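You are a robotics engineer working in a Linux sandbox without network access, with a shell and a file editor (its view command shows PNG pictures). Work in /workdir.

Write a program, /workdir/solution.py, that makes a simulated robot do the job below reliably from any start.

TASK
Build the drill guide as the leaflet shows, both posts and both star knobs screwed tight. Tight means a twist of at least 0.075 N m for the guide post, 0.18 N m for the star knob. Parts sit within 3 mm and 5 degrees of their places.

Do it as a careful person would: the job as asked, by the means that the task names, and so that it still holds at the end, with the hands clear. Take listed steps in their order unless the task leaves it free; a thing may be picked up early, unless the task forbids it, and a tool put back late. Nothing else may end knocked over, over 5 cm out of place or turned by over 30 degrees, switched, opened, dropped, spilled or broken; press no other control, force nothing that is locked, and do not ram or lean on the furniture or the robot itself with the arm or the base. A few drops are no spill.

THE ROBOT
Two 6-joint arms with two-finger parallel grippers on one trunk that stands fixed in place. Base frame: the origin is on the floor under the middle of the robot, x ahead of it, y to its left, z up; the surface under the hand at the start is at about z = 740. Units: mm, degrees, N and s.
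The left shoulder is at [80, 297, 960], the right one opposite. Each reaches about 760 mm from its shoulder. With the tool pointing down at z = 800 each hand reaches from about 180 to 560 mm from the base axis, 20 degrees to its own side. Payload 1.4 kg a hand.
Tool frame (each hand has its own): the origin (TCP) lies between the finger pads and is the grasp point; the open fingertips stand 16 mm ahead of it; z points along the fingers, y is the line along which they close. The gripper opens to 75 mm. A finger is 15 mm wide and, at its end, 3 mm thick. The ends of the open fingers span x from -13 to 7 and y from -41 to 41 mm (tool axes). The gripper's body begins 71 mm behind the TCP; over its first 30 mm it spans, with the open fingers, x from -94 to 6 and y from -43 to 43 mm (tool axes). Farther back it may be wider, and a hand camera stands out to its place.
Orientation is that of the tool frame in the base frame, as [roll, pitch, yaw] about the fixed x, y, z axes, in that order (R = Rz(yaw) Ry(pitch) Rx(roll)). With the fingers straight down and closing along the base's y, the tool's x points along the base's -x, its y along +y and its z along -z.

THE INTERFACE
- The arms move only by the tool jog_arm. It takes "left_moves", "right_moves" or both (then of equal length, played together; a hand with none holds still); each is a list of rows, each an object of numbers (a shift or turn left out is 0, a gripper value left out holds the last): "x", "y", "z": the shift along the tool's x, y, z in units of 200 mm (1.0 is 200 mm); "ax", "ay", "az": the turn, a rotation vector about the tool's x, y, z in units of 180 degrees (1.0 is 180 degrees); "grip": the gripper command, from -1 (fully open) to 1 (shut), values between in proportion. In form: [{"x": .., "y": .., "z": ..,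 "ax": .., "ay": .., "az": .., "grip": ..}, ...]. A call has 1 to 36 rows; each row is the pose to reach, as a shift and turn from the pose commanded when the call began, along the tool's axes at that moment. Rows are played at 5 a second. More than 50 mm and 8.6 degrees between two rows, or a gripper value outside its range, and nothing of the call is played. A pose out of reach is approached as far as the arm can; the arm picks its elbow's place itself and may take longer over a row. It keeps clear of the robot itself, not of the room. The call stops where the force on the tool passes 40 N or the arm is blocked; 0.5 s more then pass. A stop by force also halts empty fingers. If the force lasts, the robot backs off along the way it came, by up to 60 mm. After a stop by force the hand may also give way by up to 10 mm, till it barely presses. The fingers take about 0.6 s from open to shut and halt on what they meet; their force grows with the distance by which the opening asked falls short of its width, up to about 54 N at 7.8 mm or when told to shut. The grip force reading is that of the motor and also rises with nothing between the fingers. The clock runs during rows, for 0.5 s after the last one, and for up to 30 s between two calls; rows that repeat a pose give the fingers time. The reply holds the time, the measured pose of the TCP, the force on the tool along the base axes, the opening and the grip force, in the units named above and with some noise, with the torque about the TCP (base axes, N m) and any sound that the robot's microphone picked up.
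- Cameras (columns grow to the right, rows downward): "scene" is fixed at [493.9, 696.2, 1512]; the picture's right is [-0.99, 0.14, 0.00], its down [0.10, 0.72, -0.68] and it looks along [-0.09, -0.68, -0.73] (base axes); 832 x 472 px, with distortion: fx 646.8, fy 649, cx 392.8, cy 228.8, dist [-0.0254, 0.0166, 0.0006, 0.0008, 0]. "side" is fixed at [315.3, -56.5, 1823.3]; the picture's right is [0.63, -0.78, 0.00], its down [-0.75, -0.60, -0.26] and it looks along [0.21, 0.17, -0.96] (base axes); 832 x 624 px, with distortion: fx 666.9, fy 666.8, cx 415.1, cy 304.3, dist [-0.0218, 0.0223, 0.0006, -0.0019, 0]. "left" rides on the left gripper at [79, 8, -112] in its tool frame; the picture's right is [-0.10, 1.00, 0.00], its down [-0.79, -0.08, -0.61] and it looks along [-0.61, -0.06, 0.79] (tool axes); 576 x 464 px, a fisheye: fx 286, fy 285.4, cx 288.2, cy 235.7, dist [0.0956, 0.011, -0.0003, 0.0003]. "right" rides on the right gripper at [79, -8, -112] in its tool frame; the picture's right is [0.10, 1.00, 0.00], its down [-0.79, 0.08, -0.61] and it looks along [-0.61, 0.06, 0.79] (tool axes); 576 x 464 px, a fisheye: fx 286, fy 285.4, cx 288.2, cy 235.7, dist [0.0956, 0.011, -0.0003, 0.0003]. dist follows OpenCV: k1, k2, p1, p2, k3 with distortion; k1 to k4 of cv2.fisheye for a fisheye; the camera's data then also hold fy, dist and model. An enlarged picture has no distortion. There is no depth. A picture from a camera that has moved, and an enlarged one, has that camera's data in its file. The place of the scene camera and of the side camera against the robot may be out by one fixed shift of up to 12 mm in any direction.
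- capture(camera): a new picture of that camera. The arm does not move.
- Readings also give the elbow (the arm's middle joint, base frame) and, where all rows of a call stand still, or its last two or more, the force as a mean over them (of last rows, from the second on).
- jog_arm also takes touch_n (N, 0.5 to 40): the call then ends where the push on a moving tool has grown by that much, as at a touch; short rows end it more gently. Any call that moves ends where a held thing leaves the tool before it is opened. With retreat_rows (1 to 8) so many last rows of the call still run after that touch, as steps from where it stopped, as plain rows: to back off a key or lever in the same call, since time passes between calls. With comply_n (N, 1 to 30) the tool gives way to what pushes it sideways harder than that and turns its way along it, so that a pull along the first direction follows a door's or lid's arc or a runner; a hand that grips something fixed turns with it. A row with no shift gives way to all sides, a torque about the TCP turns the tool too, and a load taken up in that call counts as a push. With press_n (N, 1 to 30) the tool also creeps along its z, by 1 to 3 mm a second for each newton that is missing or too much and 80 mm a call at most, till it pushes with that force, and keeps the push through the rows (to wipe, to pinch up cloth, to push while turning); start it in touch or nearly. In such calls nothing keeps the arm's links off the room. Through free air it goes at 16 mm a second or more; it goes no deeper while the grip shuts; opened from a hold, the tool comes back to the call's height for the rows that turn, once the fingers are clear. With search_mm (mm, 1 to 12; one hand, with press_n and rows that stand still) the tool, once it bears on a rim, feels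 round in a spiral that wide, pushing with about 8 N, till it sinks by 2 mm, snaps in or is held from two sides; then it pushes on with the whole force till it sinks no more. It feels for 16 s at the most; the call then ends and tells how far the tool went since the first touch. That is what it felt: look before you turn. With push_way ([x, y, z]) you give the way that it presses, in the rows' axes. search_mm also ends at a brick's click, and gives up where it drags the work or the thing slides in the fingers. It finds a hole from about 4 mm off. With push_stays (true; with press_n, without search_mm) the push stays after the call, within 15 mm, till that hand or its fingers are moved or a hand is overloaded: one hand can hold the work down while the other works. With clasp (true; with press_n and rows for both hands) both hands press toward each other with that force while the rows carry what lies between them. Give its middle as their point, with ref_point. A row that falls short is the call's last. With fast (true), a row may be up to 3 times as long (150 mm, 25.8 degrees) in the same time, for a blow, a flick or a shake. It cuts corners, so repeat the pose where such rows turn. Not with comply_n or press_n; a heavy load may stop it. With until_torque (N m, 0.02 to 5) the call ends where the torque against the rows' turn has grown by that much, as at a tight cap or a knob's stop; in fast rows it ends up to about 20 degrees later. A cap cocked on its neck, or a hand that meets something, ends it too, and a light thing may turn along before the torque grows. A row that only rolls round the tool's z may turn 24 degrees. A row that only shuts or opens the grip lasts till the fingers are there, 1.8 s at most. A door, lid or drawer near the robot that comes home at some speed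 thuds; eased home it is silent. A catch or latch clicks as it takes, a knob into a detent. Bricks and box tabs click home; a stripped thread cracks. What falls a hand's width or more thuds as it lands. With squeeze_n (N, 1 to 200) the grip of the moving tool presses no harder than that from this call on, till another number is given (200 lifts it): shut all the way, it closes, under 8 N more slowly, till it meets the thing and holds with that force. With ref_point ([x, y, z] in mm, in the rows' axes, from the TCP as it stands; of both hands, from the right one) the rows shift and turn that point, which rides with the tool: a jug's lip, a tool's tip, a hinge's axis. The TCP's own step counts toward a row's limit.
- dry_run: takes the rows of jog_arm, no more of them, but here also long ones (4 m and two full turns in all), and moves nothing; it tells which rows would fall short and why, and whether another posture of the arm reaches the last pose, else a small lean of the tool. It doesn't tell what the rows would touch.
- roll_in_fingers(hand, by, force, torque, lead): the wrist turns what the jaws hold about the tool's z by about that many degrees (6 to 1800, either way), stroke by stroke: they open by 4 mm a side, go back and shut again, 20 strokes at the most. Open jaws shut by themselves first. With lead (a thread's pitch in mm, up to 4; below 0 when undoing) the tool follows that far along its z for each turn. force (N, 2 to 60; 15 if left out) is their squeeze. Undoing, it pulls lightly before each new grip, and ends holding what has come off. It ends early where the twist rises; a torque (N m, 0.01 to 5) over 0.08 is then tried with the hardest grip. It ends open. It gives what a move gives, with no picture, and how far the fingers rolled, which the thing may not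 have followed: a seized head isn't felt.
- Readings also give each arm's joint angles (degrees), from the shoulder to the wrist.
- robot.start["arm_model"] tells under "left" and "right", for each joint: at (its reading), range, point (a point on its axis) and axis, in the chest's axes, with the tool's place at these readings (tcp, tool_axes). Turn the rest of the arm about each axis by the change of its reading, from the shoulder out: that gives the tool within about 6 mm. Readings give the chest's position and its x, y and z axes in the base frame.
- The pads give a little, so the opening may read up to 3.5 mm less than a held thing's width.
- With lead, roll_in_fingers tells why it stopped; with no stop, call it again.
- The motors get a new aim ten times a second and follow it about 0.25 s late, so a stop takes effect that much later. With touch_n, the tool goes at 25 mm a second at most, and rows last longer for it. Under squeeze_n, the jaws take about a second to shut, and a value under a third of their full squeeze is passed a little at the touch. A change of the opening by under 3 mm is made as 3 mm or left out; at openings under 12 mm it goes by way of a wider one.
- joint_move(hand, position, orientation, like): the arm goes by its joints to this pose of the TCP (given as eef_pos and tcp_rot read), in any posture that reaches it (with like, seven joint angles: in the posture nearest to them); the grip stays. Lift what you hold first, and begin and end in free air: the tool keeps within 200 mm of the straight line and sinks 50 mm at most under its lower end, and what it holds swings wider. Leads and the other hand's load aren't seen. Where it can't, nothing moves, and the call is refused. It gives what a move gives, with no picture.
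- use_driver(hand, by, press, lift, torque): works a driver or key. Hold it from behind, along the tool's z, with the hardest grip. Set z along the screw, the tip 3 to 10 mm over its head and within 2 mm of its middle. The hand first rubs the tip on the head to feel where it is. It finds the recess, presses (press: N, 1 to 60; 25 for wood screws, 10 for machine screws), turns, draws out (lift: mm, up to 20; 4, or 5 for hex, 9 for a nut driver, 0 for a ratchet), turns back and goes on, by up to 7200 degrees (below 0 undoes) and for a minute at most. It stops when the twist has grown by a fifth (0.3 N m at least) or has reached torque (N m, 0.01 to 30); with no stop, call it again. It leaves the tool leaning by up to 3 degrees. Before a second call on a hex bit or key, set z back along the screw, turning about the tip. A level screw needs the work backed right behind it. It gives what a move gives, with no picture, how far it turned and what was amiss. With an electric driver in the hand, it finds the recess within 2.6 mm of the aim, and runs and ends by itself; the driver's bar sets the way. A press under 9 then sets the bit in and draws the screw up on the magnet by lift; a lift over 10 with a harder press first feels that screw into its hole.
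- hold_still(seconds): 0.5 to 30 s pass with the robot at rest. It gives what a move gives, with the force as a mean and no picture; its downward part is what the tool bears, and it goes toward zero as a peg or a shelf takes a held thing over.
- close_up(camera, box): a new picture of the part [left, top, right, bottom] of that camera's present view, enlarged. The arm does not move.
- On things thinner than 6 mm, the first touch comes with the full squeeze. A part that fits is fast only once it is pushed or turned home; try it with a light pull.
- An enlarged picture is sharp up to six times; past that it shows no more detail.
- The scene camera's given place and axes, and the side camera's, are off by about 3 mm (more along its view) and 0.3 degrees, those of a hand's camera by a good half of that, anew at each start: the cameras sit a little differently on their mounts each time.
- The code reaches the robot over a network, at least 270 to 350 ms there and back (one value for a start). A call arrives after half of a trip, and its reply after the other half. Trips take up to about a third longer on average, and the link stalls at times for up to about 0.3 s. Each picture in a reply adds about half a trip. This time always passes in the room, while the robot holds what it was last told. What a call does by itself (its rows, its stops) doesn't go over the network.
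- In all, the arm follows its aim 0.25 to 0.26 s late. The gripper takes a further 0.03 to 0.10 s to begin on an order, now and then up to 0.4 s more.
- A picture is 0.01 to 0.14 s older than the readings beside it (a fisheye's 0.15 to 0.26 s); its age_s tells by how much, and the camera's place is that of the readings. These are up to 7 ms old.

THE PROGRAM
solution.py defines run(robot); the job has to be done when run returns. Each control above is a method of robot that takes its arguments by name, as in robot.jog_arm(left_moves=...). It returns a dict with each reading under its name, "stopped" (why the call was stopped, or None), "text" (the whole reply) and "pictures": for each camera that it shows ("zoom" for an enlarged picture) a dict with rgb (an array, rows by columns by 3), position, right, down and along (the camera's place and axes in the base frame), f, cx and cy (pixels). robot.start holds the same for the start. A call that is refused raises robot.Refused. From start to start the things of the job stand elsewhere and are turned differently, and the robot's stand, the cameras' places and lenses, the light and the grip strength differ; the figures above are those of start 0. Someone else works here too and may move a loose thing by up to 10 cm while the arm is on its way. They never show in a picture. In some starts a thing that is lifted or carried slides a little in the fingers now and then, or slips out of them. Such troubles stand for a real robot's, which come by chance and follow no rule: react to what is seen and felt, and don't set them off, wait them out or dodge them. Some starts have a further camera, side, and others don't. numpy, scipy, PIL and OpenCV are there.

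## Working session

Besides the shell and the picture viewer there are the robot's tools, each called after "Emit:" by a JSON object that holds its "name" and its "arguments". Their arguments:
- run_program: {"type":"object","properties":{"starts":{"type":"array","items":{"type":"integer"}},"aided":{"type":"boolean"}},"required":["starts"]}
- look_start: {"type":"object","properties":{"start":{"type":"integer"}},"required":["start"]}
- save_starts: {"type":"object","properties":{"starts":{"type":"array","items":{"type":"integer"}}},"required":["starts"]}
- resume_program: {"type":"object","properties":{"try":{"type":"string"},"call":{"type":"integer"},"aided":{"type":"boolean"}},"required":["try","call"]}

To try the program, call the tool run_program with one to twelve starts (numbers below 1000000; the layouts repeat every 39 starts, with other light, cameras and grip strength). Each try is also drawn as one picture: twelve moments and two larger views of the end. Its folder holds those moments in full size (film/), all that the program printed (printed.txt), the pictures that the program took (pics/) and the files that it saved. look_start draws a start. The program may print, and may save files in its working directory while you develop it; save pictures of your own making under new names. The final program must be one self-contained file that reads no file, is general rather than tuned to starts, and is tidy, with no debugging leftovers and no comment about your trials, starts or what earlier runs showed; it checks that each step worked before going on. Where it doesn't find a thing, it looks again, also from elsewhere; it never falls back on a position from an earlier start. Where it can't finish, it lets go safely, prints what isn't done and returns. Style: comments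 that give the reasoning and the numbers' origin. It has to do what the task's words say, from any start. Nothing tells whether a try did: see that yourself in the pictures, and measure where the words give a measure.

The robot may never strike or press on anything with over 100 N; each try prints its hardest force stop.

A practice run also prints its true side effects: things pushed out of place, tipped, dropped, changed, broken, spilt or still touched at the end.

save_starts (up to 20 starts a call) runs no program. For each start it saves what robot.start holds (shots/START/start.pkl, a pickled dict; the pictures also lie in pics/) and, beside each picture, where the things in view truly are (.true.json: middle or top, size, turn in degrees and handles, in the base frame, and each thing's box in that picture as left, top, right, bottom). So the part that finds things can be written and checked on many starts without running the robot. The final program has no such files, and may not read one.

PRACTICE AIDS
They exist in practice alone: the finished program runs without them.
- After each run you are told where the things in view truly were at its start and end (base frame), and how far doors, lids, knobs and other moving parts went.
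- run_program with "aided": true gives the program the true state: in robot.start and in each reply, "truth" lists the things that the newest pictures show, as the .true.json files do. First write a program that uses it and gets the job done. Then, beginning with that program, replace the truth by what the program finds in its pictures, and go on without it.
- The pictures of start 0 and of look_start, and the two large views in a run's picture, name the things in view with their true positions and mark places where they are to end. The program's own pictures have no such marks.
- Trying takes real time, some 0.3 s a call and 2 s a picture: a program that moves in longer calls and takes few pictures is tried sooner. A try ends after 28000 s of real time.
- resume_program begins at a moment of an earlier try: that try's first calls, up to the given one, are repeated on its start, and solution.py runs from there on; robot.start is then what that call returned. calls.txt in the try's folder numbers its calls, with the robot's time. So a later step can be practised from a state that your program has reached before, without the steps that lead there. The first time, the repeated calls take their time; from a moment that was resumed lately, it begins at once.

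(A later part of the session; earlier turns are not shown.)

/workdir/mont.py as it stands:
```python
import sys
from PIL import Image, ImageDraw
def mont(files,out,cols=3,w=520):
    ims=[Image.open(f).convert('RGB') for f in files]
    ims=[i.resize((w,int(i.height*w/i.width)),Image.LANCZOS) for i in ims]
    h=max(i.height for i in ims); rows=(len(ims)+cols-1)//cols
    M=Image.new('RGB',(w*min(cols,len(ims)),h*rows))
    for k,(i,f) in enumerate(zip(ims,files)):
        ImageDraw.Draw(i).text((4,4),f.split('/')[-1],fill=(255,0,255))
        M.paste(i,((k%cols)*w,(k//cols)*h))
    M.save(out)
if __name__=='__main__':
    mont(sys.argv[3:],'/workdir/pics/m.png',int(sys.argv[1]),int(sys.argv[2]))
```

Emit:
{"name": "run_program", "arguments": {"starts": [205,206,207,208,209,210,211,212,213,214]}}

```text
start 205: the program ran to its end; ended at 1537 s after 806 calls; force stops 0; side effects: none; picture: runs/040_start205/film.png
truly, at the start (base frame, mm): drill guide base middle [428.0, -5.0, 753.0], turned -96.0 degrees; centre insert middle [350.0, 141.0, 752.0], turned -63.0 degrees; drill bush middle [587.0, 21.0, 770.0], turned -85.0 degrees; spring seat middle [416.0, 205.0, 747.0], turned -65.0 degrees; return spring middle [474.0, 133.0, 767.0], turned -97.0 degrees; spring seat middle [482.0, 245.0, 747.0], turned -76.0 degrees; return spring middle [411.0, 271.0, 767.0], turned -72.0 degrees; chuck carriage middle [577.0, -250.0, 806.0], turned -89.0 degrees; top yoke middle [383.0, -259.0, 748.0], turned -84.0 degrees; guide post middle [575.0, 145.0, 836.0], turned 5.0 degrees; star knob middle [464.0, -254.0, 750.0], turned -28.0 degrees; guide post middle [581.0, 81.0, 836.0], turned 5.0 degrees; star knob middle [475.0, -395.0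, 750.0], turned -36.0 degrees; post rack middle [581.0, 81.0, 757.0], turned -85.0 degrees; carriage rest middle [577.0, -250.0, 776.0], turned -89.0 degrees
truly, at the end (base frame, mm): drill guide base middle [366.0, 0.0, 753.0], turned -90.0 degrees; centre insert middle [366.0, 0.0, 757.0], turned -55.0 degrees; drill bush middle [366.0, 1.0, 765.0], turned -101.0 degrees; spring seat middle [366.0, -60.0, 773.0], turned -98.0 degrees; return spring middle [367.0, 60.0, 807.0], turned -96.0 degrees; spring seat middle [366.0, 60.0, 773.0], turned -91.0 degrees; return spring middle [366.0, -61.0, 807.0], turned -125.0 degrees; chuck carriage middle [366.0, 0.0, 839.0], turned -90.0 degrees; top yoke middle [366.0, 1.0, 914.0], turned -90.0 degrees; guide post middle [365.0, -60.0, 843.0], turned -31.0 degrees; star knob middle [365.0, -60.0, 932.0], turned -41.0 degrees; guide post middle [366.0, 60.0, 843.0], turned 0.0 degrees; star knob middle [366.0, 60.0, 932.0], turned -23.0 degrees; carriage rest middle [575.0, -250.0, 776.0], turned -88.0 degrees
Trying again: things have moved round the insert
The drill guide is built.

start 206: the program ran to its end; ended at 1581 s after 791 calls; force stops 0; side effects: none; picture: runs/040_start206/film.png
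truly, at the start (base frame, mm): drill guide base middle [425.0, -22.0, 753.0], turned -114.0 degrees; centre insert middle [421.0, 146.0, 752.0], turned -103.0 degrees; drill bush middle [592.0, 154.0, 770.0], turned -81.0 degrees; spring seat middle [480.0, 143.0, 747.0], turned -91.0 degrees; return spring middle [386.0, 207.0, 767.0], turned -78.0 degrees; spring seat middle [464.0, 262.0, 747.0], turned -69.0 degrees; return spring middle [361.0, 247.0, 767.0], turned -69.0 degrees; chuck carriage middle [635.0, -117.0, 806.0], turned -119.0 degrees; top yoke middle [383.0, -255.0, 748.0], turned -71.0 degrees; guide post middle [571.0, 277.0, 836.0], turned 9.0 degrees; star knob middle [394.0, -370.0, 750.0], turned 34.0 degrees; guide post middle [582.0, 213.0, 836.0], turned 9.0 degrees; star knob middle [474.0, -259.0, 750.0], turned 12.0 degrees; post rack middle [582.0, 213.0, 757.0], turned -81.0 degrees
truly, at the end (base frame, mm): drill guide base middle [362.0, 3.0, 753.0], turned -90.0 degrees; centre insert middle [362.0, 3.0, 757.0], turned -124.0 degrees; drill bush middle [362.0, 2.0, 765.0], turned -140.0 degrees; spring seat middle [362.0, -57.0, 773.0], turned -110.0 degrees; return spring middle [362.0, 63.0, 807.0], turned -112.0 degrees; spring seat middle [361.0, 63.0, 773.0], turned -112.0 degrees; return spring middle [361.0, -58.0, 807.0], turned -106.0 degrees; chuck carriage middle [362.0, 3.0, 839.0], turned -90.0 degrees; top yoke middle [362.0, 2.0, 914.0], turned -90.0 degrees; guide post middle [362.0, -57.0, 843.0], turned -40.0 degrees; star knob middle [362.0, -57.0, 932.0], turned 27.0 degrees; guide post middle [361.0, 63.0, 843.0], turned -30.0 degrees; star knob middle [361.0, 63.0, 932.0], turned 44.0 degrees; post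 rack middle [582.0, 213.0, 757.0], turned -81.0 degrees
Trying again: the carriage slipped out of the fingers
The drill guide is built.

start 207: the program ran to its end; ended at 1521 s after 746 calls; force stops 0; side effects: none; picture: runs/040_start207/film.png
truly, at the start (base frame, mm): drill guide base middle [475.0, -98.0, 753.0], turned -103.0 degrees; centre insert middle [412.0, 107.0, 752.0], turned -103.0 degrees; drill bush middle [632.0, 111.0, 770.0], turned -116.0 degrees; spring seat middle [503.0, 163.0, 747.0], turned -59.0 degrees; return spring middle [472.0, 84.0, 767.0], turned -90.0 degrees; spring seat middle [550.0, 176.0, 747.0], turned -99.0 degrees; return spring middle [479.0, 230.0, 767.0], turned -98.0 degrees; chuck carriage middle [685.0, -187.0, 806.0], turned -53.0 degrees; top yoke middle [483.0, -292.0, 748.0], turned -96.0 degrees; guide post middle [687.0, 224.0, 836.0], turned -26.0 degrees; star knob middle [587.0, -340.0, 750.0], turned -32.0 degrees; guide post middle [659.0, 165.0, 836.0], turned -26.0 degrees; star knob middle [538.0, -414.0, 750.0], turned -13.0 degrees; post rack middle [659.0, 165.0, 757.0], turned -116.0 degrees
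truly, at the end (base frame, mm): drill guide base middle [360.0, -44.0, 753.0], turned -88.0 degrees; centre insert middle [361.0, -44.0, 757.0], turned -111.0 degrees; drill bush middle [361.0, -45.0, 765.0], turned -138.0 degrees; spring seat middle [363.0, -104.0, 773.0], turned -110.0 degrees; return spring middle [362.0, -103.0, 807.0], turned -94.0 degrees; spring seat middle [358.0, 15.0, 773.0], turned -132.0 degrees; return spring middle [358.0, 16.0, 807.0], turned -111.0 degrees; chuck carriage middle [360.0, -44.0, 839.0], turned -88.0 degrees; top yoke middle [361.0, -45.0, 914.0], turned -88.0 degrees; guide post middle [362.0, -104.0, 843.0], turned -68.0 degrees; star knob middle [362.0, -104.0, 932.0], turned -39.0 degrees; guide post middle [358.0, 15.0, 843.0], turned -68.0 degrees; star knob middle [358.0, 15.0, 932.0], turned 34.0 degrees
The drill guide is built.

start 208: the program ran to its end; ended at 423 s after 250 calls; force stops 0; side effects: none; picture: runs/040_start208/film.png
truly, at the start (base frame, mm): drill guide base middle [408.0, -42.0, 753.0], turned -83.0 degrees; centre insert middle [440.0, 120.0, 752.0], turned -77.0 degrees; drill bush middle [591.0, 106.0, 770.0], turned -109.0 degrees; spring seat middle [374.0, 80.0, 747.0], turned -81.0 degrees; return spring middle [512.0, 80.0, 767.0], turned -78.0 degrees; spring seat middle [482.0, 308.0, 747.0], turned -81.0 degrees; return spring middle [395.0, 236.0, 767.0], turned -55.0 degrees; chuck carriage middle [577.0, -185.0, 806.0], turned -102.0 degrees; top yoke middle [429.0, -236.0, 748.0], turned -70.0 degrees; guide post middle [632.0, 224.0, 836.0], turned -19.0 degrees; star knob middle [550.0, -391.0, 750.0], turned 29.0 degrees; guide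 post middle [611.0, 163.0, 836.0], turned -19.0 degrees; star knob middle [416.0, -401.0, 750.0], turned -14.0 degrees; carriage rest middle [577.0, -185.0, 776.0], turned -102.0 degrees
truly, at the end (base frame, mm): drill guide base middle [408.0, -42.0, 753.0], turned -83.0 degrees; centre insert middle [407.0, -43.0, 757.0], turned -73.0 degrees; drill bush middle [592.0, 105.0, 770.0], turned -117.0 degrees; spring seat middle [374.0, 80.0, 747.0], turned -81.0 degrees; return spring middle [512.0, 80.0, 767.0], turned -78.0 degrees; spring seat middle [482.0, 308.0, 747.0], turned -81.0 degrees; return spring middle [395.0, 236.0, 767.0], turned -55.0 degrees; chuck carriage middle [577.0, -185.0, 806.0], turned -102.0 degrees; top yoke middle [429.0, -236.0, 748.0], turned -70.0 degrees; guide post middle [632.0, 224.0, 836.0], turned -19.0 degrees; star knob middle [550.0, -391.0, 750.0], turned 29.0 degrees; guide post middle [611.0, 163.0, 836.0], turned -19.0 degrees; star knob middle [416.0, -401.0, 750.0], turned -14.0 degrees; carriage rest middle [577.0, -185.0, 776.0], turned -102.0 degrees
Trying again: the bush slipped out of the fingers
Trying again: the bush is no longer where it was
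Trying again: the bush is no longer where it was
Trying again: the bush is no longer where it was
Trying again: the bush is no longer where it was
Trying again: the bush is no longer where it was
Trying again: the bush is no longer where it was
Trying again: the bush is no longer where it was
Trying again: the bush is no longer where it was
Trying again: the bush did not come between the fingers
Trying again: the bush is no longer where it was
Stopped: the bush is no longer where it was
Not done: bush, post, post, seat, seat, spring, spring, carriage, yoke, knob, knob

start 209: the program ran to its end; ended at 1560 s after 820 calls; force stops 0; side effects: none; picture: runs/040_start209/film.png
truly, at the start (base frame, mm): drill guide base middle [463.0, -41.0, 753.0], turned -61.0 degrees; centre insert middle [498.0, 106.0, 752.0], turned -78.0 degrees; drill bush middle [593.0, 135.0, 770.0], turned -115.0 degrees; spring seat middle [393.0, 125.0, 747.0], turned -103.0 degrees; return spring middle [345.0, 203.0, 767.0], turned -66.0 degrees; spring seat middle [430.0, 195.0, 747.0], turned -94.0 degrees; return spring middle [433.0, 259.0, 767.0], turned -63.0 degrees; chuck carriage middle [642.0, -207.0, 806.0], turned -63.0 degrees; top yoke middle [408.0, -255.0, 748.0], turned -93.0 degrees; guide post middle [646.0, 248.0, 836.0], turned -25.0 degrees; star knob middle [541.0, -257.0, 750.0], turned -35.0 degrees; guide post middle [618.0, 189.0, 836.0], turned -25.0 degrees; star knob middle [628.0, -326.0, 750.0], turned -19.0 degrees; post rack middle [618.0, 189.0, 757.0], turned -115.0 degrees
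truly, at the end (base frame, mm): drill guide base middle [363.0, -21.0, 753.0], turned -90.0 degrees; centre insert middle [363.0, -21.0, 757.0], turned -126.0 degrees; drill bush middle [363.0, -21.0, 765.0], turned -139.0 degrees; spring seat middle [363.0, 39.0, 773.0], turned -78.0 degrees; return spring middle [364.0, -81.0, 807.0], turned -88.0 degrees; spring seat middle [363.0, -81.0, 773.0], turned -125.0 degrees; return spring middle [364.0, 39.0, 807.0], turned -76.0 degrees; chuck carriage middle [363.0, -21.0, 839.0], turned -90.0 degrees; top yoke middle [364.0, -22.0, 914.0], turned -90.0 degrees; guide post middle [363.0, -81.0, 843.0], turned -60.0 degrees; star knob middle [363.0, -81.0, 932.0], turned -46.0 degrees; guide post middle [363.0, 39.0, 843.0], turned -40.0 degrees; star knob middle [363.0, 39.0, 932.0], turned -25.0 degrees; carriage rest middle [636.0, -208.0, 776.0], turned -64.0 degrees; post rack middle [618.0, 189.0, 757.0], turned -115.0 degrees
Trying again: the yoke is no longer where it was
The drill guide is built.

start 210: the program ran to its end; ended at 1537 s after 764 calls; force stops 0; side effects: none; picture: runs/040_start210/film.png
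truly, at the start (base frame, mm): drill guide base middle [413.0, -14.0, 753.0], turned -62.0 degrees; centre insert middle [470.0, 136.0, 752.0], turned -92.0 degrees; drill bush middle [591.0, 130.0, 770.0], turned -86.0 degrees; spring seat middle [435.0, 232.0, 747.0], turned -100.0 degrees; return spring middle [318.0, 186.0, 767.0], turned -79.0 degrees; spring seat middle [504.0, 259.0, 747.0], turned -91.0 degrees; return spring middle [302.0, 268.0, 767.0], turned -119.0 degrees; chuck carriage middle [608.0, -161.0, 806.0], turned -76.0 degrees; top yoke middle [430.0, -225.0, 748.0], turned -105.0 degrees; guide post middle [582.0, 254.0, 836.0], turned 4.0 degrees; star knob middle [402.0, -364.0, 750.0], turned 37.0 degrees; guide post middle [586.0, 190.0, 836.0], turned 4.0 degrees; star knob middle [514.0, -409.0, 750.0], turned 36.0 degrees; post rack middle [587.0, 190.0, 757.0], turned -86.0 degrees; carriage rest middle [608.0, -161.0, 776.0], turned -76.0 degrees
truly, at the end (base frame, mm): drill guide base middle [360.0, 1.0, 753.0], turned -90.0 degrees; centre insert middle [360.0, 0.0, 757.0], turned -145.0 degrees; drill bush middle [360.0, 0.0, 765.0], turned -140.0 degrees; spring seat middle [360.0, 60.0, 773.0], turned -107.0 degrees; return spring middle [360.0, -60.0, 807.0], turned -89.0 degrees; spring seat middle [359.0, -59.0, 773.0], turned -136.0 degrees; return spring middle [360.0, 61.0, 807.0], turned -114.0 degrees; chuck carriage middle [359.0, 1.0, 839.0], turned -90.0 degrees; top yoke middle [359.0, 1.0, 914.0], turned -90.0 degrees; guide post middle [359.0, -59.0, 843.0], turned -40.0 degrees; star knob middle [359.0, -59.0, 932.0], turned 30.0 degrees; guide post middle [360.0, 61.0, 843.0], turned -41.0 degrees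; star knob middle [360.0, 61.0, 932.0], turned 45.0 degrees; post rack middle [586.0, 189.0, 757.0], turned -86.0 degrees; carriage rest middle [601.0, -163.0, 776.0], turned -76.0 degrees
The drill guide is built.

start 211: the program ran to its end; ended at 1490 s after 769 calls; force stops 0; side effects: none; picture: runs/040_start211/film.png
truly, at the start (base frame, mm): drill guide base middle [437.0, 32.0, 753.0], turned -74.0 degrees; centre insert middle [350.0, 188.0, 752.0], turned -105.0 degrees; drill bush middle [584.0, 129.0, 770.0], turned -108.0 degrees; spring seat middle [461.0, 262.0, 747.0], turned -95.0 degrees; return spring middle [453.0, 201.0, 767.0], turned -111.0 degrees; spring seat middle [419.0, 355.0, 747.0], turned -64.0 degrees; return spring middle [404.0, 187.0, 767.0], turned -117.0 degrees; chuck carriage middle [607.0, -180.0, 806.0], turned -113.0 degrees; top yoke middle [438.0, -186.0, 748.0], turned -106.0 degrees; guide post middle [623.0, 247.0, 836.0], turned -18.0 degrees; star knob middle [385.0, -317.0, 750.0], turned -31.0 degrees; guide post middle [602.0, 186.0, 836.0], turned -18.0 degrees; star knob middle [452.0, -349.0, 750.0], turned -21.0 degrees; carriage rest middle [607.0, -180.0, 776.0], turned -113.0 degrees; post rack middle [602.0, 186.0, 757.0], turned -108.0 degrees
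truly, at the end (base frame, mm): drill guide base middle [362.0, 2.0, 753.0], turned -90.0 degrees; centre insert middle [361.0, 2.0, 757.0], turned -134.0 degrees; drill bush middle [362.0, 2.0, 765.0], turned -141.0 degrees; spring seat middle [362.0, -58.0, 773.0], turned -141.0 degrees; return spring middle [361.0, 61.0, 807.0], turned -112.0 degrees; spring seat middle [362.0, 61.0, 773.0], turned -124.0 degrees; return spring middle [362.0, -58.0, 807.0], turned -146.0 degrees; chuck carriage middle [362.0, 2.0, 839.0], turned -90.0 degrees; top yoke middle [362.0, 2.0, 914.0], turned -90.0 degrees; guide post middle [362.0, -58.0, 843.0], turned -60.0 degrees; star knob middle [362.0, -58.0, 932.0], turned -29.0 degrees; guide post middle [362.0, 61.0, 843.0], turned -30.0 degrees; star knob middle [362.0, 61.0, 932.0], turned -21.0 degrees; carriage rest middle [602.0, -182.0, 776.0], turned -113.0 degrees; post rack middle [603.0, 186.0, 757.0], turned -108.0 degrees
The drill guide is built.

start 212: the program ran to its end; ended at 1600 s after 776 calls; force stops 0; side effects: none; picture: runs/040_start212/film.png
truly, at the start (base frame, mm): drill guide base middle [413.0, -12.0, 753.0], turned -99.0 degrees; centre insert middle [556.0, 14.0, 752.0], turned -74.0 degrees; drill bush middle [667.0, 129.0, 770.0], turned -83.0 degrees; spring seat middle [449.0, 220.0, 747.0], turned -106.0 degrees; return spring middle [544.0, 133.0, 767.0], turned -74.0 degrees; spring seat middle [556.0, 183.0, 747.0], turned -57.0 degrees; return spring middle [317.0, 238.0, 767.0], turned -107.0 degrees; chuck carriage middle [559.0, -245.0, 806.0], turned -90.0 degrees; top yoke middle [433.0, -201.0, 748.0], turned -71.0 degrees; guide post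 middle [652.0, 253.0, 836.0], turned 7.0 degrees; star knob middle [313.0, -355.0, 750.0], turned 3.0 degrees; guide post middle [660.0, 189.0, 836.0], turned 7.0 degrees; star knob middle [444.0, -400.0, 750.0], turned 18.0 degrees; carriage rest middle [559.0, -245.0, 776.0], turned -90.0 degrees; post rack middle [660.0, 189.0, 757.0], turned -83.0 degrees
truly, at the end (base frame, mm): drill guide base middle [358.0, 2.0, 753.0], turned -89.0 degrees; centre insert middle [359.0, 2.0, 757.0], turned -39.0 degrees; drill bush middle [359.0, 2.0, 765.0], turned -129.0 degrees; spring seat middle [359.0, -58.0, 773.0], turned -129.0 degrees; return spring middle [360.0, -58.0, 807.0], turned -96.0 degrees; spring seat middle [358.0, 62.0, 773.0], turned -40.0 degrees; return spring middle [358.0, 62.0, 807.0], turned -117.0 degrees; chuck carriage middle [358.0, 2.0, 839.0], turned -89.0 degrees; top yoke middle [358.0, 3.0, 914.0], turned -89.0 degrees; guide post middle [359.0, -58.0, 843.0], turned -51.0 degrees; star knob middle [357.0, 62.0, 932.0], turned -13.0 degrees; guide post middle [357.0, 62.0, 843.0], turned -39.0 degrees; star knob middle [359.0, -58.0, 932.0], turned 34.0 degrees; carriage rest middle [557.0, -245.0, 776.0], turned -90.0 degrees
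Trying again: the insert is no longer where it was
The drill guide is built.

start 213: the program ran to its end; ended at 1595 s after 772 calls; force stops 0; side effects: none; picture: runs/040_start213/film.png
truly, at the start (base frame, mm): drill guide base middle [437.0, -29.0, 753.0], turned -72.0 degrees; centre insert middle [388.0, 121.0, 752.0], turned -80.0 degrees; drill bush middle [619.0, 59.0, 770.0], turned -73.0 degrees; spring seat middle [501.0, 173.0, 747.0], turned -91.0 degrees; return spring middle [398.0, 214.0, 767.0], turned -96.0 degrees; spring seat middle [518.0, 285.0, 747.0], turned -75.0 degrees; return spring middle [439.0, 211.0, 767.0], turned -61.0 degrees; chuck carriage middle [577.0, -248.0, 806.0], turned -110.0 degrees; top yoke middle [420.0, -258.0, 748.0], turned -97.0 degrees; guide post middle [583.0, 178.0, 836.0], turned 17.0 degrees; star knob middle [342.0, -371.0, 750.0], turned -1.0 degrees; guide post middle [602.0, 116.0, 836.0], turned 17.0 degrees; star knob middle [397.0, -408.0, 750.0], turned -16.0 degrees; carriage rest middle [577.0, -248.0, 776.0], turned -110.0 degrees
truly, at the end (base frame, mm): drill guide base middle [360.0, -19.0, 753.0], turned -90.0 degrees; centre insert middle [361.0, -19.0, 757.0], turned -68.0 degrees; drill bush middle [361.0, -18.0, 765.0], turned -69.0 degrees; spring seat middle [360.0, -79.0, 773.0], turned -128.0 degrees; return spring middle [361.0, 40.0, 807.0], turned -109.0 degrees; spring seat middle [360.0, 41.0, 773.0], turned -99.0 degrees; return spring middle [361.0, -80.0, 807.0], turned -99.0 degrees; chuck carriage middle [360.0, -19.0, 839.0], turned -90.0 degrees; top yoke middle [361.0, -20.0, 914.0], turned -90.0 degrees; guide post middle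 [360.0, -79.0, 843.0], turned 0.0 degrees; star knob middle [360.0, -79.0, 932.0], turned 30.0 degrees; guide post middle [360.0, 41.0, 843.0], turned -10.0 degrees; star knob middle [360.0, 41.0, 932.0], turned -20.0 degrees; carriage rest middle [575.0, -248.0, 776.0], turned -110.0 degrees
The drill guide is built.

start 214: the program ran to its end; ended at 1666 s after 814 calls; force stops 0; side effects: none; picture: runs/040_start214/film.png
truly, at the start (base frame, mm): drill guide base middle [487.0, -37.0, 753.0], turned -60.0 degrees; centre insert middle [378.0, 129.0, 752.0], turned -92.0 degrees; drill bush middle [578.0, 136.0, 770.0], turned -92.0 degrees; spring seat middle [360.0, 69.0, 747.0], turned -104.0 degrees; return spring middle [497.0, 117.0, 767.0], turned -80.0 degrees; spring seat middle [495.0, 288.0, 747.0], turned -80.0 degrees; return spring middle [413.0, 222.0, 767.0], turned -126.0 degrees; chuck carriage middle [650.0, -201.0, 806.0], turned -94.0 degrees; top yoke middle [521.0, -255.0, 748.0], turned -46.0 degrees; guide post middle [583.0, 261.0, 836.0], turned -2.0 degrees; star knob middle [350.0, -252.0, 750.0], turned -30.0 degrees; guide post middle [581.0, 196.0, 836.0], turned -2.0 degrees; star knob middle [410.0, -358.0, 750.0], turned -1.0 degrees; carriage rest middle [650.0, -201.0, 776.0], turned -94.0 degrees
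truly, at the end (base frame, mm): drill guide base middle [362.0, -59.0, 753.0], turned -89.0 degrees; centre insert middle [362.0, -60.0, 757.0], turned -112.0 degrees; drill bush middle [363.0, -60.0, 765.0], turned -138.0 degrees; spring seat middle [361.0, 1.0, 773.0], turned -91.0 degrees; return spring middle [360.0, 2.0, 807.0], turned -125.0 degrees; spring seat middle [363.0, -119.0, 773.0], turned -123.0 degrees; return spring middle [364.0, -119.0, 807.0], turned -164.0 degrees; chuck carriage middle [362.0, -59.0, 839.0], turned -89.0 degrees; top yoke middle [363.0, -59.0, 914.0], turned -89.0 degrees; guide post middle [363.0, -119.0, 843.0], turned -48.0 degrees; star knob middle [363.0, -119.0, 932.0], turned -45.0 degrees; guide post middle [361.0, 1.0, 843.0], turned -28.0 degrees; star knob middle [361.0, 1.0, 932.0], turned 32.0 degrees; post rack middle [580.0, 196.0, 757.0], turned -92.0 degrees
Trying again: the yoke can't be made out in the fingers
Trying again: the yoke can't be made out in the fingers
Trying again: the yoke can't be made out in the fingers
The drill guide is built.
```

```bash
cd /workdir; ls runs/040_start208 runs/040_start208/pics | head -150 | tr '\n' ' '; echo; sed -n '55,140p' runs/040_start208/calls.txt | cut -c1-170
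```

```text
runs/040_start208: calls.txt film film.png pics printed.txt solution.py  runs/040_start208/pics: 000_left.json 000_left.png 000_right.json 000_right.png 000_scene.json 000_scene.png 000_side.json 000_side.png 002_zoom.json 002_zoom.png 003_right.json 003_right.png 004_zoom.json 004_zoom.png 005_zoom.json 005_zoom.png 006_zoom.json 006_zoom.png 008_zoom.json 008_zoom.png 009_zoom.json 009_zoom.png 010_zoom.json 010_zoom.png 011_zoom.json 011_zoom.png 012_zoom.json 012_zoom.png 014_zoom.json 014_zoom.png 015_zoom.json 015_zoom.png 016_zoom.json 016_zoom.png 017_zoom.json 017_zoom.png 018_zoom.json 018_zoom.png 021_zoom.json 021_zoom.png 022_left.json 022_left.png 024_right.json 024_right.png 027_left.json 027_left.png 031_left.json 031_left.png 032_zoom.json 032_zoom.png 034_zoom.json 034_zoom.png 040_zoom.json 040_zoom.png 044_zoom.json 044_zoom.png 047_zoom.json 047_zoom.png 048_zoom.json 048_zoom.png 051_zoom.json 051_zoom.png 055_zoom.json 055_zoom.png 057_zoom.json 057_zoom.png 069_left.json 069_left.png 070_zoom.json 070_zoom.png 074_zoom.json 074_zoom.png 075_zoom.json 075_zoom.png 079_left.json 079_left.png 080_zoom.json 080_zoom.png 084_zoom.json 084_zoom.png 087_zoom.json 087_zoom.png 093_right.json 093_right.png 097_left.json 097_left.png 098_zoom.json 098_zoom.png 099_zoom.json 099_zoom.png 102_left.json 102_left.png 103_zoom.json 103_zoom.png 104_zoom.json 104_zoom.png 106_left.json 106_left.png 107_zoom.json 107_zoom.png 110_left.json 110_left.png 111_zoom.json 111_zoom.png 112_zoom.json 112_zoom.png 115_left.json 115_left.png 116_zoom.json 116_zoom.png 119_left.json 119_left.png 120_zoom.json 120_zoom.png 121_zoom.json 121_zoom.png 125_right.json 125_right.png 126_zoom.json 126_zoom.png 127_zoom.json 127_zoom.png 128_zoom.json 128_zoom.png 130_right.json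 130_right.png 131_zoom.json 131_zoom.png 132_zoom.json 132_zoom.png 134_zoom.json 134_zoom.png 135_zoom.json 135_zoom.png 136_zoom.json 136_zoom.png 139_left.json 139_left.png 140_zoom.json 140_zoom.png 141_zoom.json 
55 71.4 s jog_arm
56 73.7 s jog_arm
57 74.1 s capture
58 74.8 s close_up
59 76.9 s jog_arm
60 78.4 s jog_arm
61 78.7 s close_up
62 79.3 s close_up
63 84.8 s jog_arm
64 87.3 s jog_arm
65 87.7 s capture
66 88.6 s close_up
67 90.4 s jog_arm
68 91.7 s jog_arm
69 92.0 s close_up
70 93.8 s jog_arm
71 95.0 s jog_arm
72 95.5 s close_up
73 97.5 s jog_arm
74 100.5 s jog_arm
75 103.6 s jog_arm
76 104.0 s capture
77 108.0 s jog_arm
78 111.0 s jog_arm
79 111.3 s capture
80 112.5 s close_up
81 114.2 s close_up
82 119.4 s jog_arm
83 119.7 s capture
84 120.5 s close_up
85 121.3 s close_up
86 125.0 s jog_arm
87 125.3 s capture
88 126.3 s close_up
89 130.9 s jog_arm
90 131.3 s capture
91 132.2 s close_up
92 132.9 s close_up
93 136.7 s jog_arm
94 137.0 s capture
95 138.0 s close_up
96 143.1 s jog_arm
97 143.5 s capture
98 144.3 s close_up
99 145.1 s close_up
100 149.8 s jog_arm
101 153.2 s jog_arm
102 153.5 s capture
103 154.4 s close_up
104 155.4 s close_up
105 156.5 s close_up
106 159.9 s jog_arm
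107 160.2 s capture
108 161.2 s close_up
109 162.1 s close_up
110 163.7 s close_up
111 165.4 s close_up
112 167.0 s close_up
113 171.0 s jog_arm
114 171.3 s capture
115 172.2 s close_up
116 173.3 s close_up
117 175.0 s close_up
118 179.5 s jog_arm
119 181.7 s jog_arm
120 182.1 s capture
121 183.1 s close_up
122 192.0 s jog_arm
123 192.4 s capture
124 193.2 s close_up
125 193.9 s close_up
126 202.2 s jog_arm
127 205.6 s jog_arm
128 206.0 s capture
129 206.9 s close_up
130 207.8 s close_up
131 209.7 s close_up
132 214.5 s jog_arm
133 217.6 s jog_arm
134 218.0 s capture
135 218.9 s close_up
136 224.5 s jog_arm
137 224.9 s capture
138 225.8 s close_up
139 226.5 s close_up
140 230.5 s jog_arm
```

View /workdir/runs/040_start208/film.png

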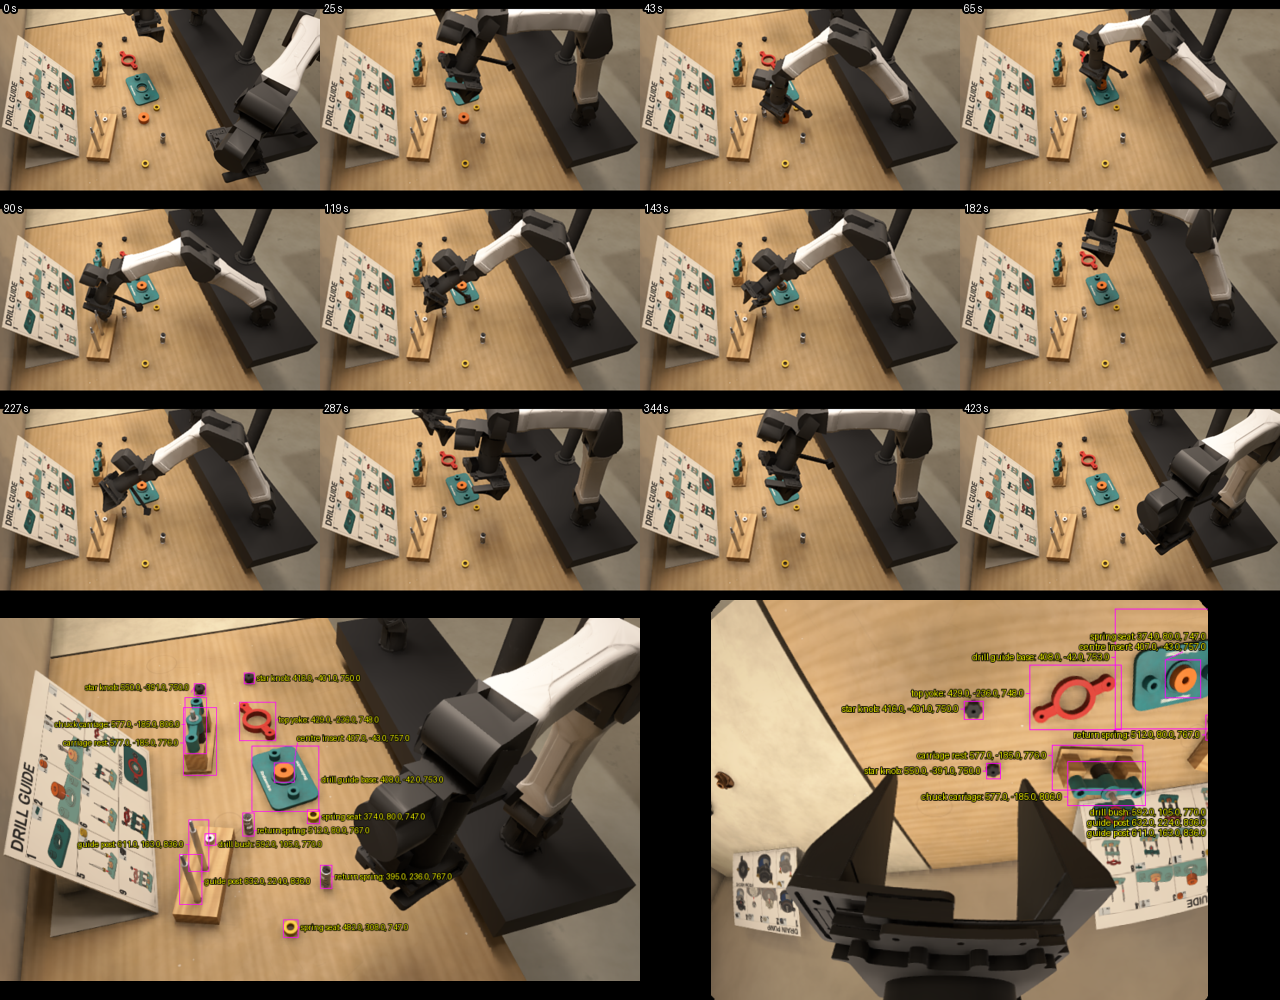

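```bash
cd /workdir; cat dev/x13.py; cat dev/dbg.py; head -c 600 dev/plans.json; echo; cat st.sh lv.sh; grep -h "slipped" runs/*/printed.txt | sort | uniq -c | sort -rn | head -20
```

```text
"""Chosen steps of the job; practises recovery by opening the hand on the way."""
from dbg import *
import traceback,resource,json
class J(Dev,Job):
    drop=False; cut=None
    def call(s,name,**kw):
        if s.cut is not None and name=='jog_arm':
            key=[k for k in kw if k.endswith('_moves')][0]; rows=kw[key]; k=min(s.cut,len(rows)-2); s.cut=None
            arm=s.arms[key[0]=='r']; rows=[dict(r,grip=-1.0 if i>=k else 1.0) for i,r in enumerate(rows[:k+3])]
            super().call(name,**{key:rows+rows[-1:]*6}); arm.aim=arm.read
            part=arm.held; lost=Slipped(part,'was dropped'); arm.held=None; s.forget(part)
            s.note('INJECT drop',part.kind,lost.near,k,len(kw[key])); raise lost
        return super().call(name,**kw)
    def put(s,arm,place):
        if s.drop: s.drop=False; s.cut=int(s.rng.integers(*s.cfg.get('rows',(2,8))))
        super().put(arm,place)
    pushed=False
    def grasp(s,arm,part,grip,way):
        if s.steps and s.cfg.get('nudge') and part.lies and not s.pushed: s.pushed=True; s.tell(part); s.nudge(part)
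        super().grasp(arm,part,grip,way)
    def screw(s,place,*a):
        if place.kind in s.cfg['screw']: super().screw(place,*a)
    def build(s):
        n=os.path.basename(os.getcwd()).split('start')[1]
        s.cfg=json.load(open('/workdir/dev/plans.json'))[n]; s.rng=np.random.default_rng(int(n)+s.cfg.get('seed',0))
        s.persist(s.survey,tries=2); s.persist(s.draw_base_near,tries=5); s.steps=s.leaflet(s.of_kind('base')[0])
        for i in s.cfg['steps']:
            place=s.steps[i]; s.note('=====',place.kind); s.drop=i in s.cfg['drop']; s.pushed=False
            try: s.persist(s.build_in,place,tries=s.cfg.get('tries',6))
            except Failed as e:
                s.note('GAVE UP',e); s.clear_away()
                if place.kind in s.cfg['screw'] or place.kind in ('yoke',): return
                for t in s.loose(place.kind)[:1]: t.fitted=True
def run(robot):
    s=J(robot); s.truth=robot.start.get('truth',{}); t0=time.time()
    try:
        try: s.build()
        except Failed as e: s.note('GAVE UP',e)
        s.clear_away()
    except Exception: s.note('CRASH',traceback.format_exc())
    s.note('END',sum(p.done for p in s.steps),'real %.0f cpu %.0f rss %d'%(time.time()-t0,time.process_time(),resource.getrusage(0).ru_maxrss/1000))
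import sys; sys.path.insert(0,'/workdir/dev')
from core import *
import pickle,time
np.set_printoptions(suppress=True,linewidth=200,precision=2)
KIND={'drill guide base':'base','centre insert':'insert','spring seat':'seat','top yoke':'yoke','chuck carriage':'carriage','star knob':'knob','return spring':'spring','guide post':'post','drill bush':'bush','post rack':'rack','carriage rest':'rest'}
def overlay(view,things,blockers,path=None,k=2,col=(0,255,0),img=None):
    if img is None:
        g=(view.rgb/255.)**0.7*255
        img=cv2.resize(g.astype(np.uint8),None,fx=k,fy=k,interpolation=cv2.INTER_CUBIC)
    for t in things:
        if t.kind=='rest': continue
        try: F=Fit(view,t,lambda:blockers(t)); F.view=view; px=F.outline(spacing=4)[0]
        except Exception as e: continue
        for x,y in px[view.within(px,0)]:
            cv2.circle(img,(int((x+.5)*k),int((y+.5)*k)),1 if k>1 else 0,col,-1)
    if path: cv2.imwrite(path,img[...,::-1])
    return img

import os
class Dev:
    """Mixed into the job in practice runs."""
    _log=None; _n=0; calls=0; clock=0; truth={}; DRAW=True
    def note(s,*a):
        if Dev._log is None: Dev._log=open('log.txt','w')
        if a[0] in('FAILED','  STUCK'): s.dump()
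        print('%3d %5.0f'%(s.calls,s.clock),*[np.round(x,2) if isinstance(x,(float,np.ndarray,list)) and not (isinstance(x,list) and x and not isinstance(x[0],float)) else x for x in a],file=Dev._log,flush=True)
    _ring=collections.deque(maxlen=4)
    def fit(s,view,things,*a,**k):
        if s.DRAW and (things or a):
            d={k:v for k,v in s.__dict__.items() if k not in('robot','reply')}
            try: Dev._ring.append((s.calls,pickle.dumps((d,Dev._pic,view.arm.side,[s.things.index(t) for t in things],a,k))))
            except Exception: pass
        return super().fit(view,things,*a,**k)
    _pic=None
    def dump(s):
        os.makedirs('snap',exist_ok=True)
        for i,(c,b) in enumerate(Dev._ring): open('snap/%04d_%d.pkl'%(c,i),'wb').write(b)
        Dev._ring.clear()
    def call(s,name,**kw):
        r=super().call(name,**kw)
        if name in('capture','close_up'): Dev._pic=dict(list(r['pictures'].values())[0])
        pass; s.calls+=1; s.clock=r.get('clock',s.clock)
        if r.get('stopped'): s.note('   STOP',name,r['stopped'][:110])
        for line in r['text'].split('\n'):
            if name not in('capture','close_up') and not line.startswith(('left','right','chest','clock','stopped')): s.note('   TEXT',line[:150])
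        if 'truth' in r:
            s.truth=r['truth']; s.watch_truth()
        s.reply=r
        return r
    _last={}
    def watch_truth(s):
        # logs things that moved or tipped while no hand held their kind
        for kind in set(KIND.values()):
            now=[x for x in s.truth if KIND.get(x['name'])==kind]
            old=Dev._last.setdefault(kind,[])
            held=any(a.held and a.held.kind==kind for a in s.arms)
            for x in now:
                c=np.array(x['centre'])
                near=[o for o in old if norm(np.array(o['centre'])-c)<4 and abs((o.get('tilt') or 0)-(x.get('tilt') or 0))<8]
                if not near:
                    if not held and len(old)>=COUNTS.get(kind,1): s.note('   TRUTH moved',kind,x['centre'],'tilt',x.get('tilt'),'yaw',x['yaw'])
                    old.append(x)
                else: near[0].update(x) if held else None
    def draw(s,view,things,found):
        if not s.DRAW: return
        bl=lambda t:s.blockers(view.arm,t)
        img=overlay(view,found,bl,k=1); img=overlay(view,[t for t in things if t not in found],bl,k=1,col=(255,0,255),img=img)
        os.makedirs('ov',exist_ok=True); Dev._n+=1; cv2.imwrite('ov/%04d_%s%d.jpg'%(s.calls,view.arm.side[0],Dev._n%10),img[...,::-1],[1,92])
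    def tell(s,t):
        c=apply(t.pose,t.shape.bounds[0]); tr=[x for x in s.truth if KIND.get(x['name'])==t.kind]
        x=min(tr,key=lambda x:norm(np.array(x['centre'])-c)) if tr else None
        s.note('  ',t.kind,'believed',c,'foot %.1f lean %.1f'%(t.pose[2,3],lean(t.pose)),*(['true',x['centre'],x['foot_top_z'],x.get('tilt'),x['yaw']] if x else []))
    def true(s,t):
        c=apply(t.pose,t.shape.bounds[0]); tr=[x for x in s.truth if KIND.get(x['name'])==t.kind]
        x=min(tr,key=lambda x:norm(np.array(x['centre'])-c)) if tr else None
        return x and '%s z%d t%s y%d'%([int(v) for v in x['centre'][:2]],x['foot_top_z'][0],x.get('tilt'),x['yaw'])
    def checkpoint(s,tag):
        r,s.robot=s.robot,None; rep,s.reply=getattr(s,'reply',None),None
        pickle.dump(s.__dict__,open('ck_%s.pkl'%tag,'wb')); s.robot=r; s.reply=rep; s.note('CHECKPOINT',tag,'call',s.calls)
    @classmethod
    def restore(cls,robot,run,tag):
        s=cls.__new__(cls); s.__dict__.update(pickle.load(open(f'/workdir/runs/{run}/ck_{tag}.pkl','rb'))); s.robot=robot; return s
    def from_truth(s):
        for t in s.robot.start['truth']:
            if t['name'] in KIND:
                s.things.append(Thing(s.belief,KIND[t['name']],None,shift(*t['centre'][:2],t['foot_top_z'][0])@spun(t['yaw']),spread(1.5,.1,.05,1*bool(SHAPES[KIND[t['name']]].period)) if KIND[t['name']]!='post' else spread(1,.3,1,0)))
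        g=lambda k:[t for t in s.things if t.kind==k]
        if not g('rest'): s.things.append(Thing(s.belief,'rest',None,shift(z=-14)@g('carriage')[0].pose,spread(1,.1,.05,1)))
        for t in g('post')+g('bush'): t.hand_over(g('rack')[0])
        g('carriage')[0].hand_over(g('rest')[0])
{"86": {"steps": [0, 1, 2, 3, 4, 5, 6, 7, 8, 9, 10, 11], "drop": [0, 1, 4, 6, 7, 10, 11], "screw": ["post"], "tries": 8, "rows": [2, 8], "nudge": true}, "87": {"steps": [0, 1, 2, 3, 4, 5, 6, 7, 8, 9, 10, 11], "drop": [0, 1, 3, 5, 7, 8, 11], "screw": ["post"], "tries": 8, "rows": [2, 8], "nudge": false}, "88": {"steps": [0, 1, 2, 3, 4, 5, 6, 7, 8, 9, 10, 11], "drop": [0, 1, 4, 6, 7, 10, 11], "screw": ["post"], "tries": 8, "rows": [2, 8], "nudge": true}, "89": {"steps": [0, 1, 2, 3, 4, 5, 6, 7, 8, 9, 10, 11], "drop": [0, 1, 4, 6, 7, 10, 11], "screw": ["post"], "tries": 8, "rows": [2, 8], "nudge"
#!/bin/bash
# st.sh RUN : one line per start
for d in /workdir/runs/$1_start*; do echo -n "${d##*start}: "; awk '/=====/{k=substr($4,1,4)} /CAUGHT|RUBS|STUCK/{printf "%s:%s%s ", k, $3, ($4!="")?"("int($4)")":""} /FAILED|GAVE|CRASH|INJECT|END|no viewpoint/{c=$1; $1=$2=""; gsub(/FAILED|the /,""); gsub(/ +/," "); printf "[%s%s] ", c, substr($0,1,48)} {l=$1} END{print k}' $d/log.txt | cut -c1-${2:-420}; done
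#!/bin/bash
# lv.sh RUNDIR from to keep-regex [width]
awk -v a=$2 -v b=$3 '$1>=a && $1<=b' /workdir/runs/$1/log.txt | grep -E "$4" | sed -E 's/np.float64//g; s/ +/ /g; s/\[ /[/g; s/ \]/]/g; s/^ //' | cut -c1-${5:-140}
      6 Trying again: the base slipped out of the fingers
      4 Trying again: the spring slipped out of the fingers
      4 Trying again: the post slipped out of the fingers
      4 Trying again: the bush slipped out of the fingers
      2 Trying again: the yoke slipped out of the fingers
      2 Trying again: the carriage slipped out of the fingers
      1 insert: the insert slipped out of the fingers
      1 Trying again: the seat slipped out of the fingers
      1 Trying again: the knob slipped out of the fingers
      1 Trying again: the insert slipped out of the fingers
```

```bash
cd /workdir; python3 mont.py 4 380 runs/040_start208/pics/{087_zoom,093_right,097_left,098_zoom,099_zoom,102_left,103_zoom,104_zoom,106_left,107_zoom,111_zoom,112_zoom}.png
```

```text
(no output)
```

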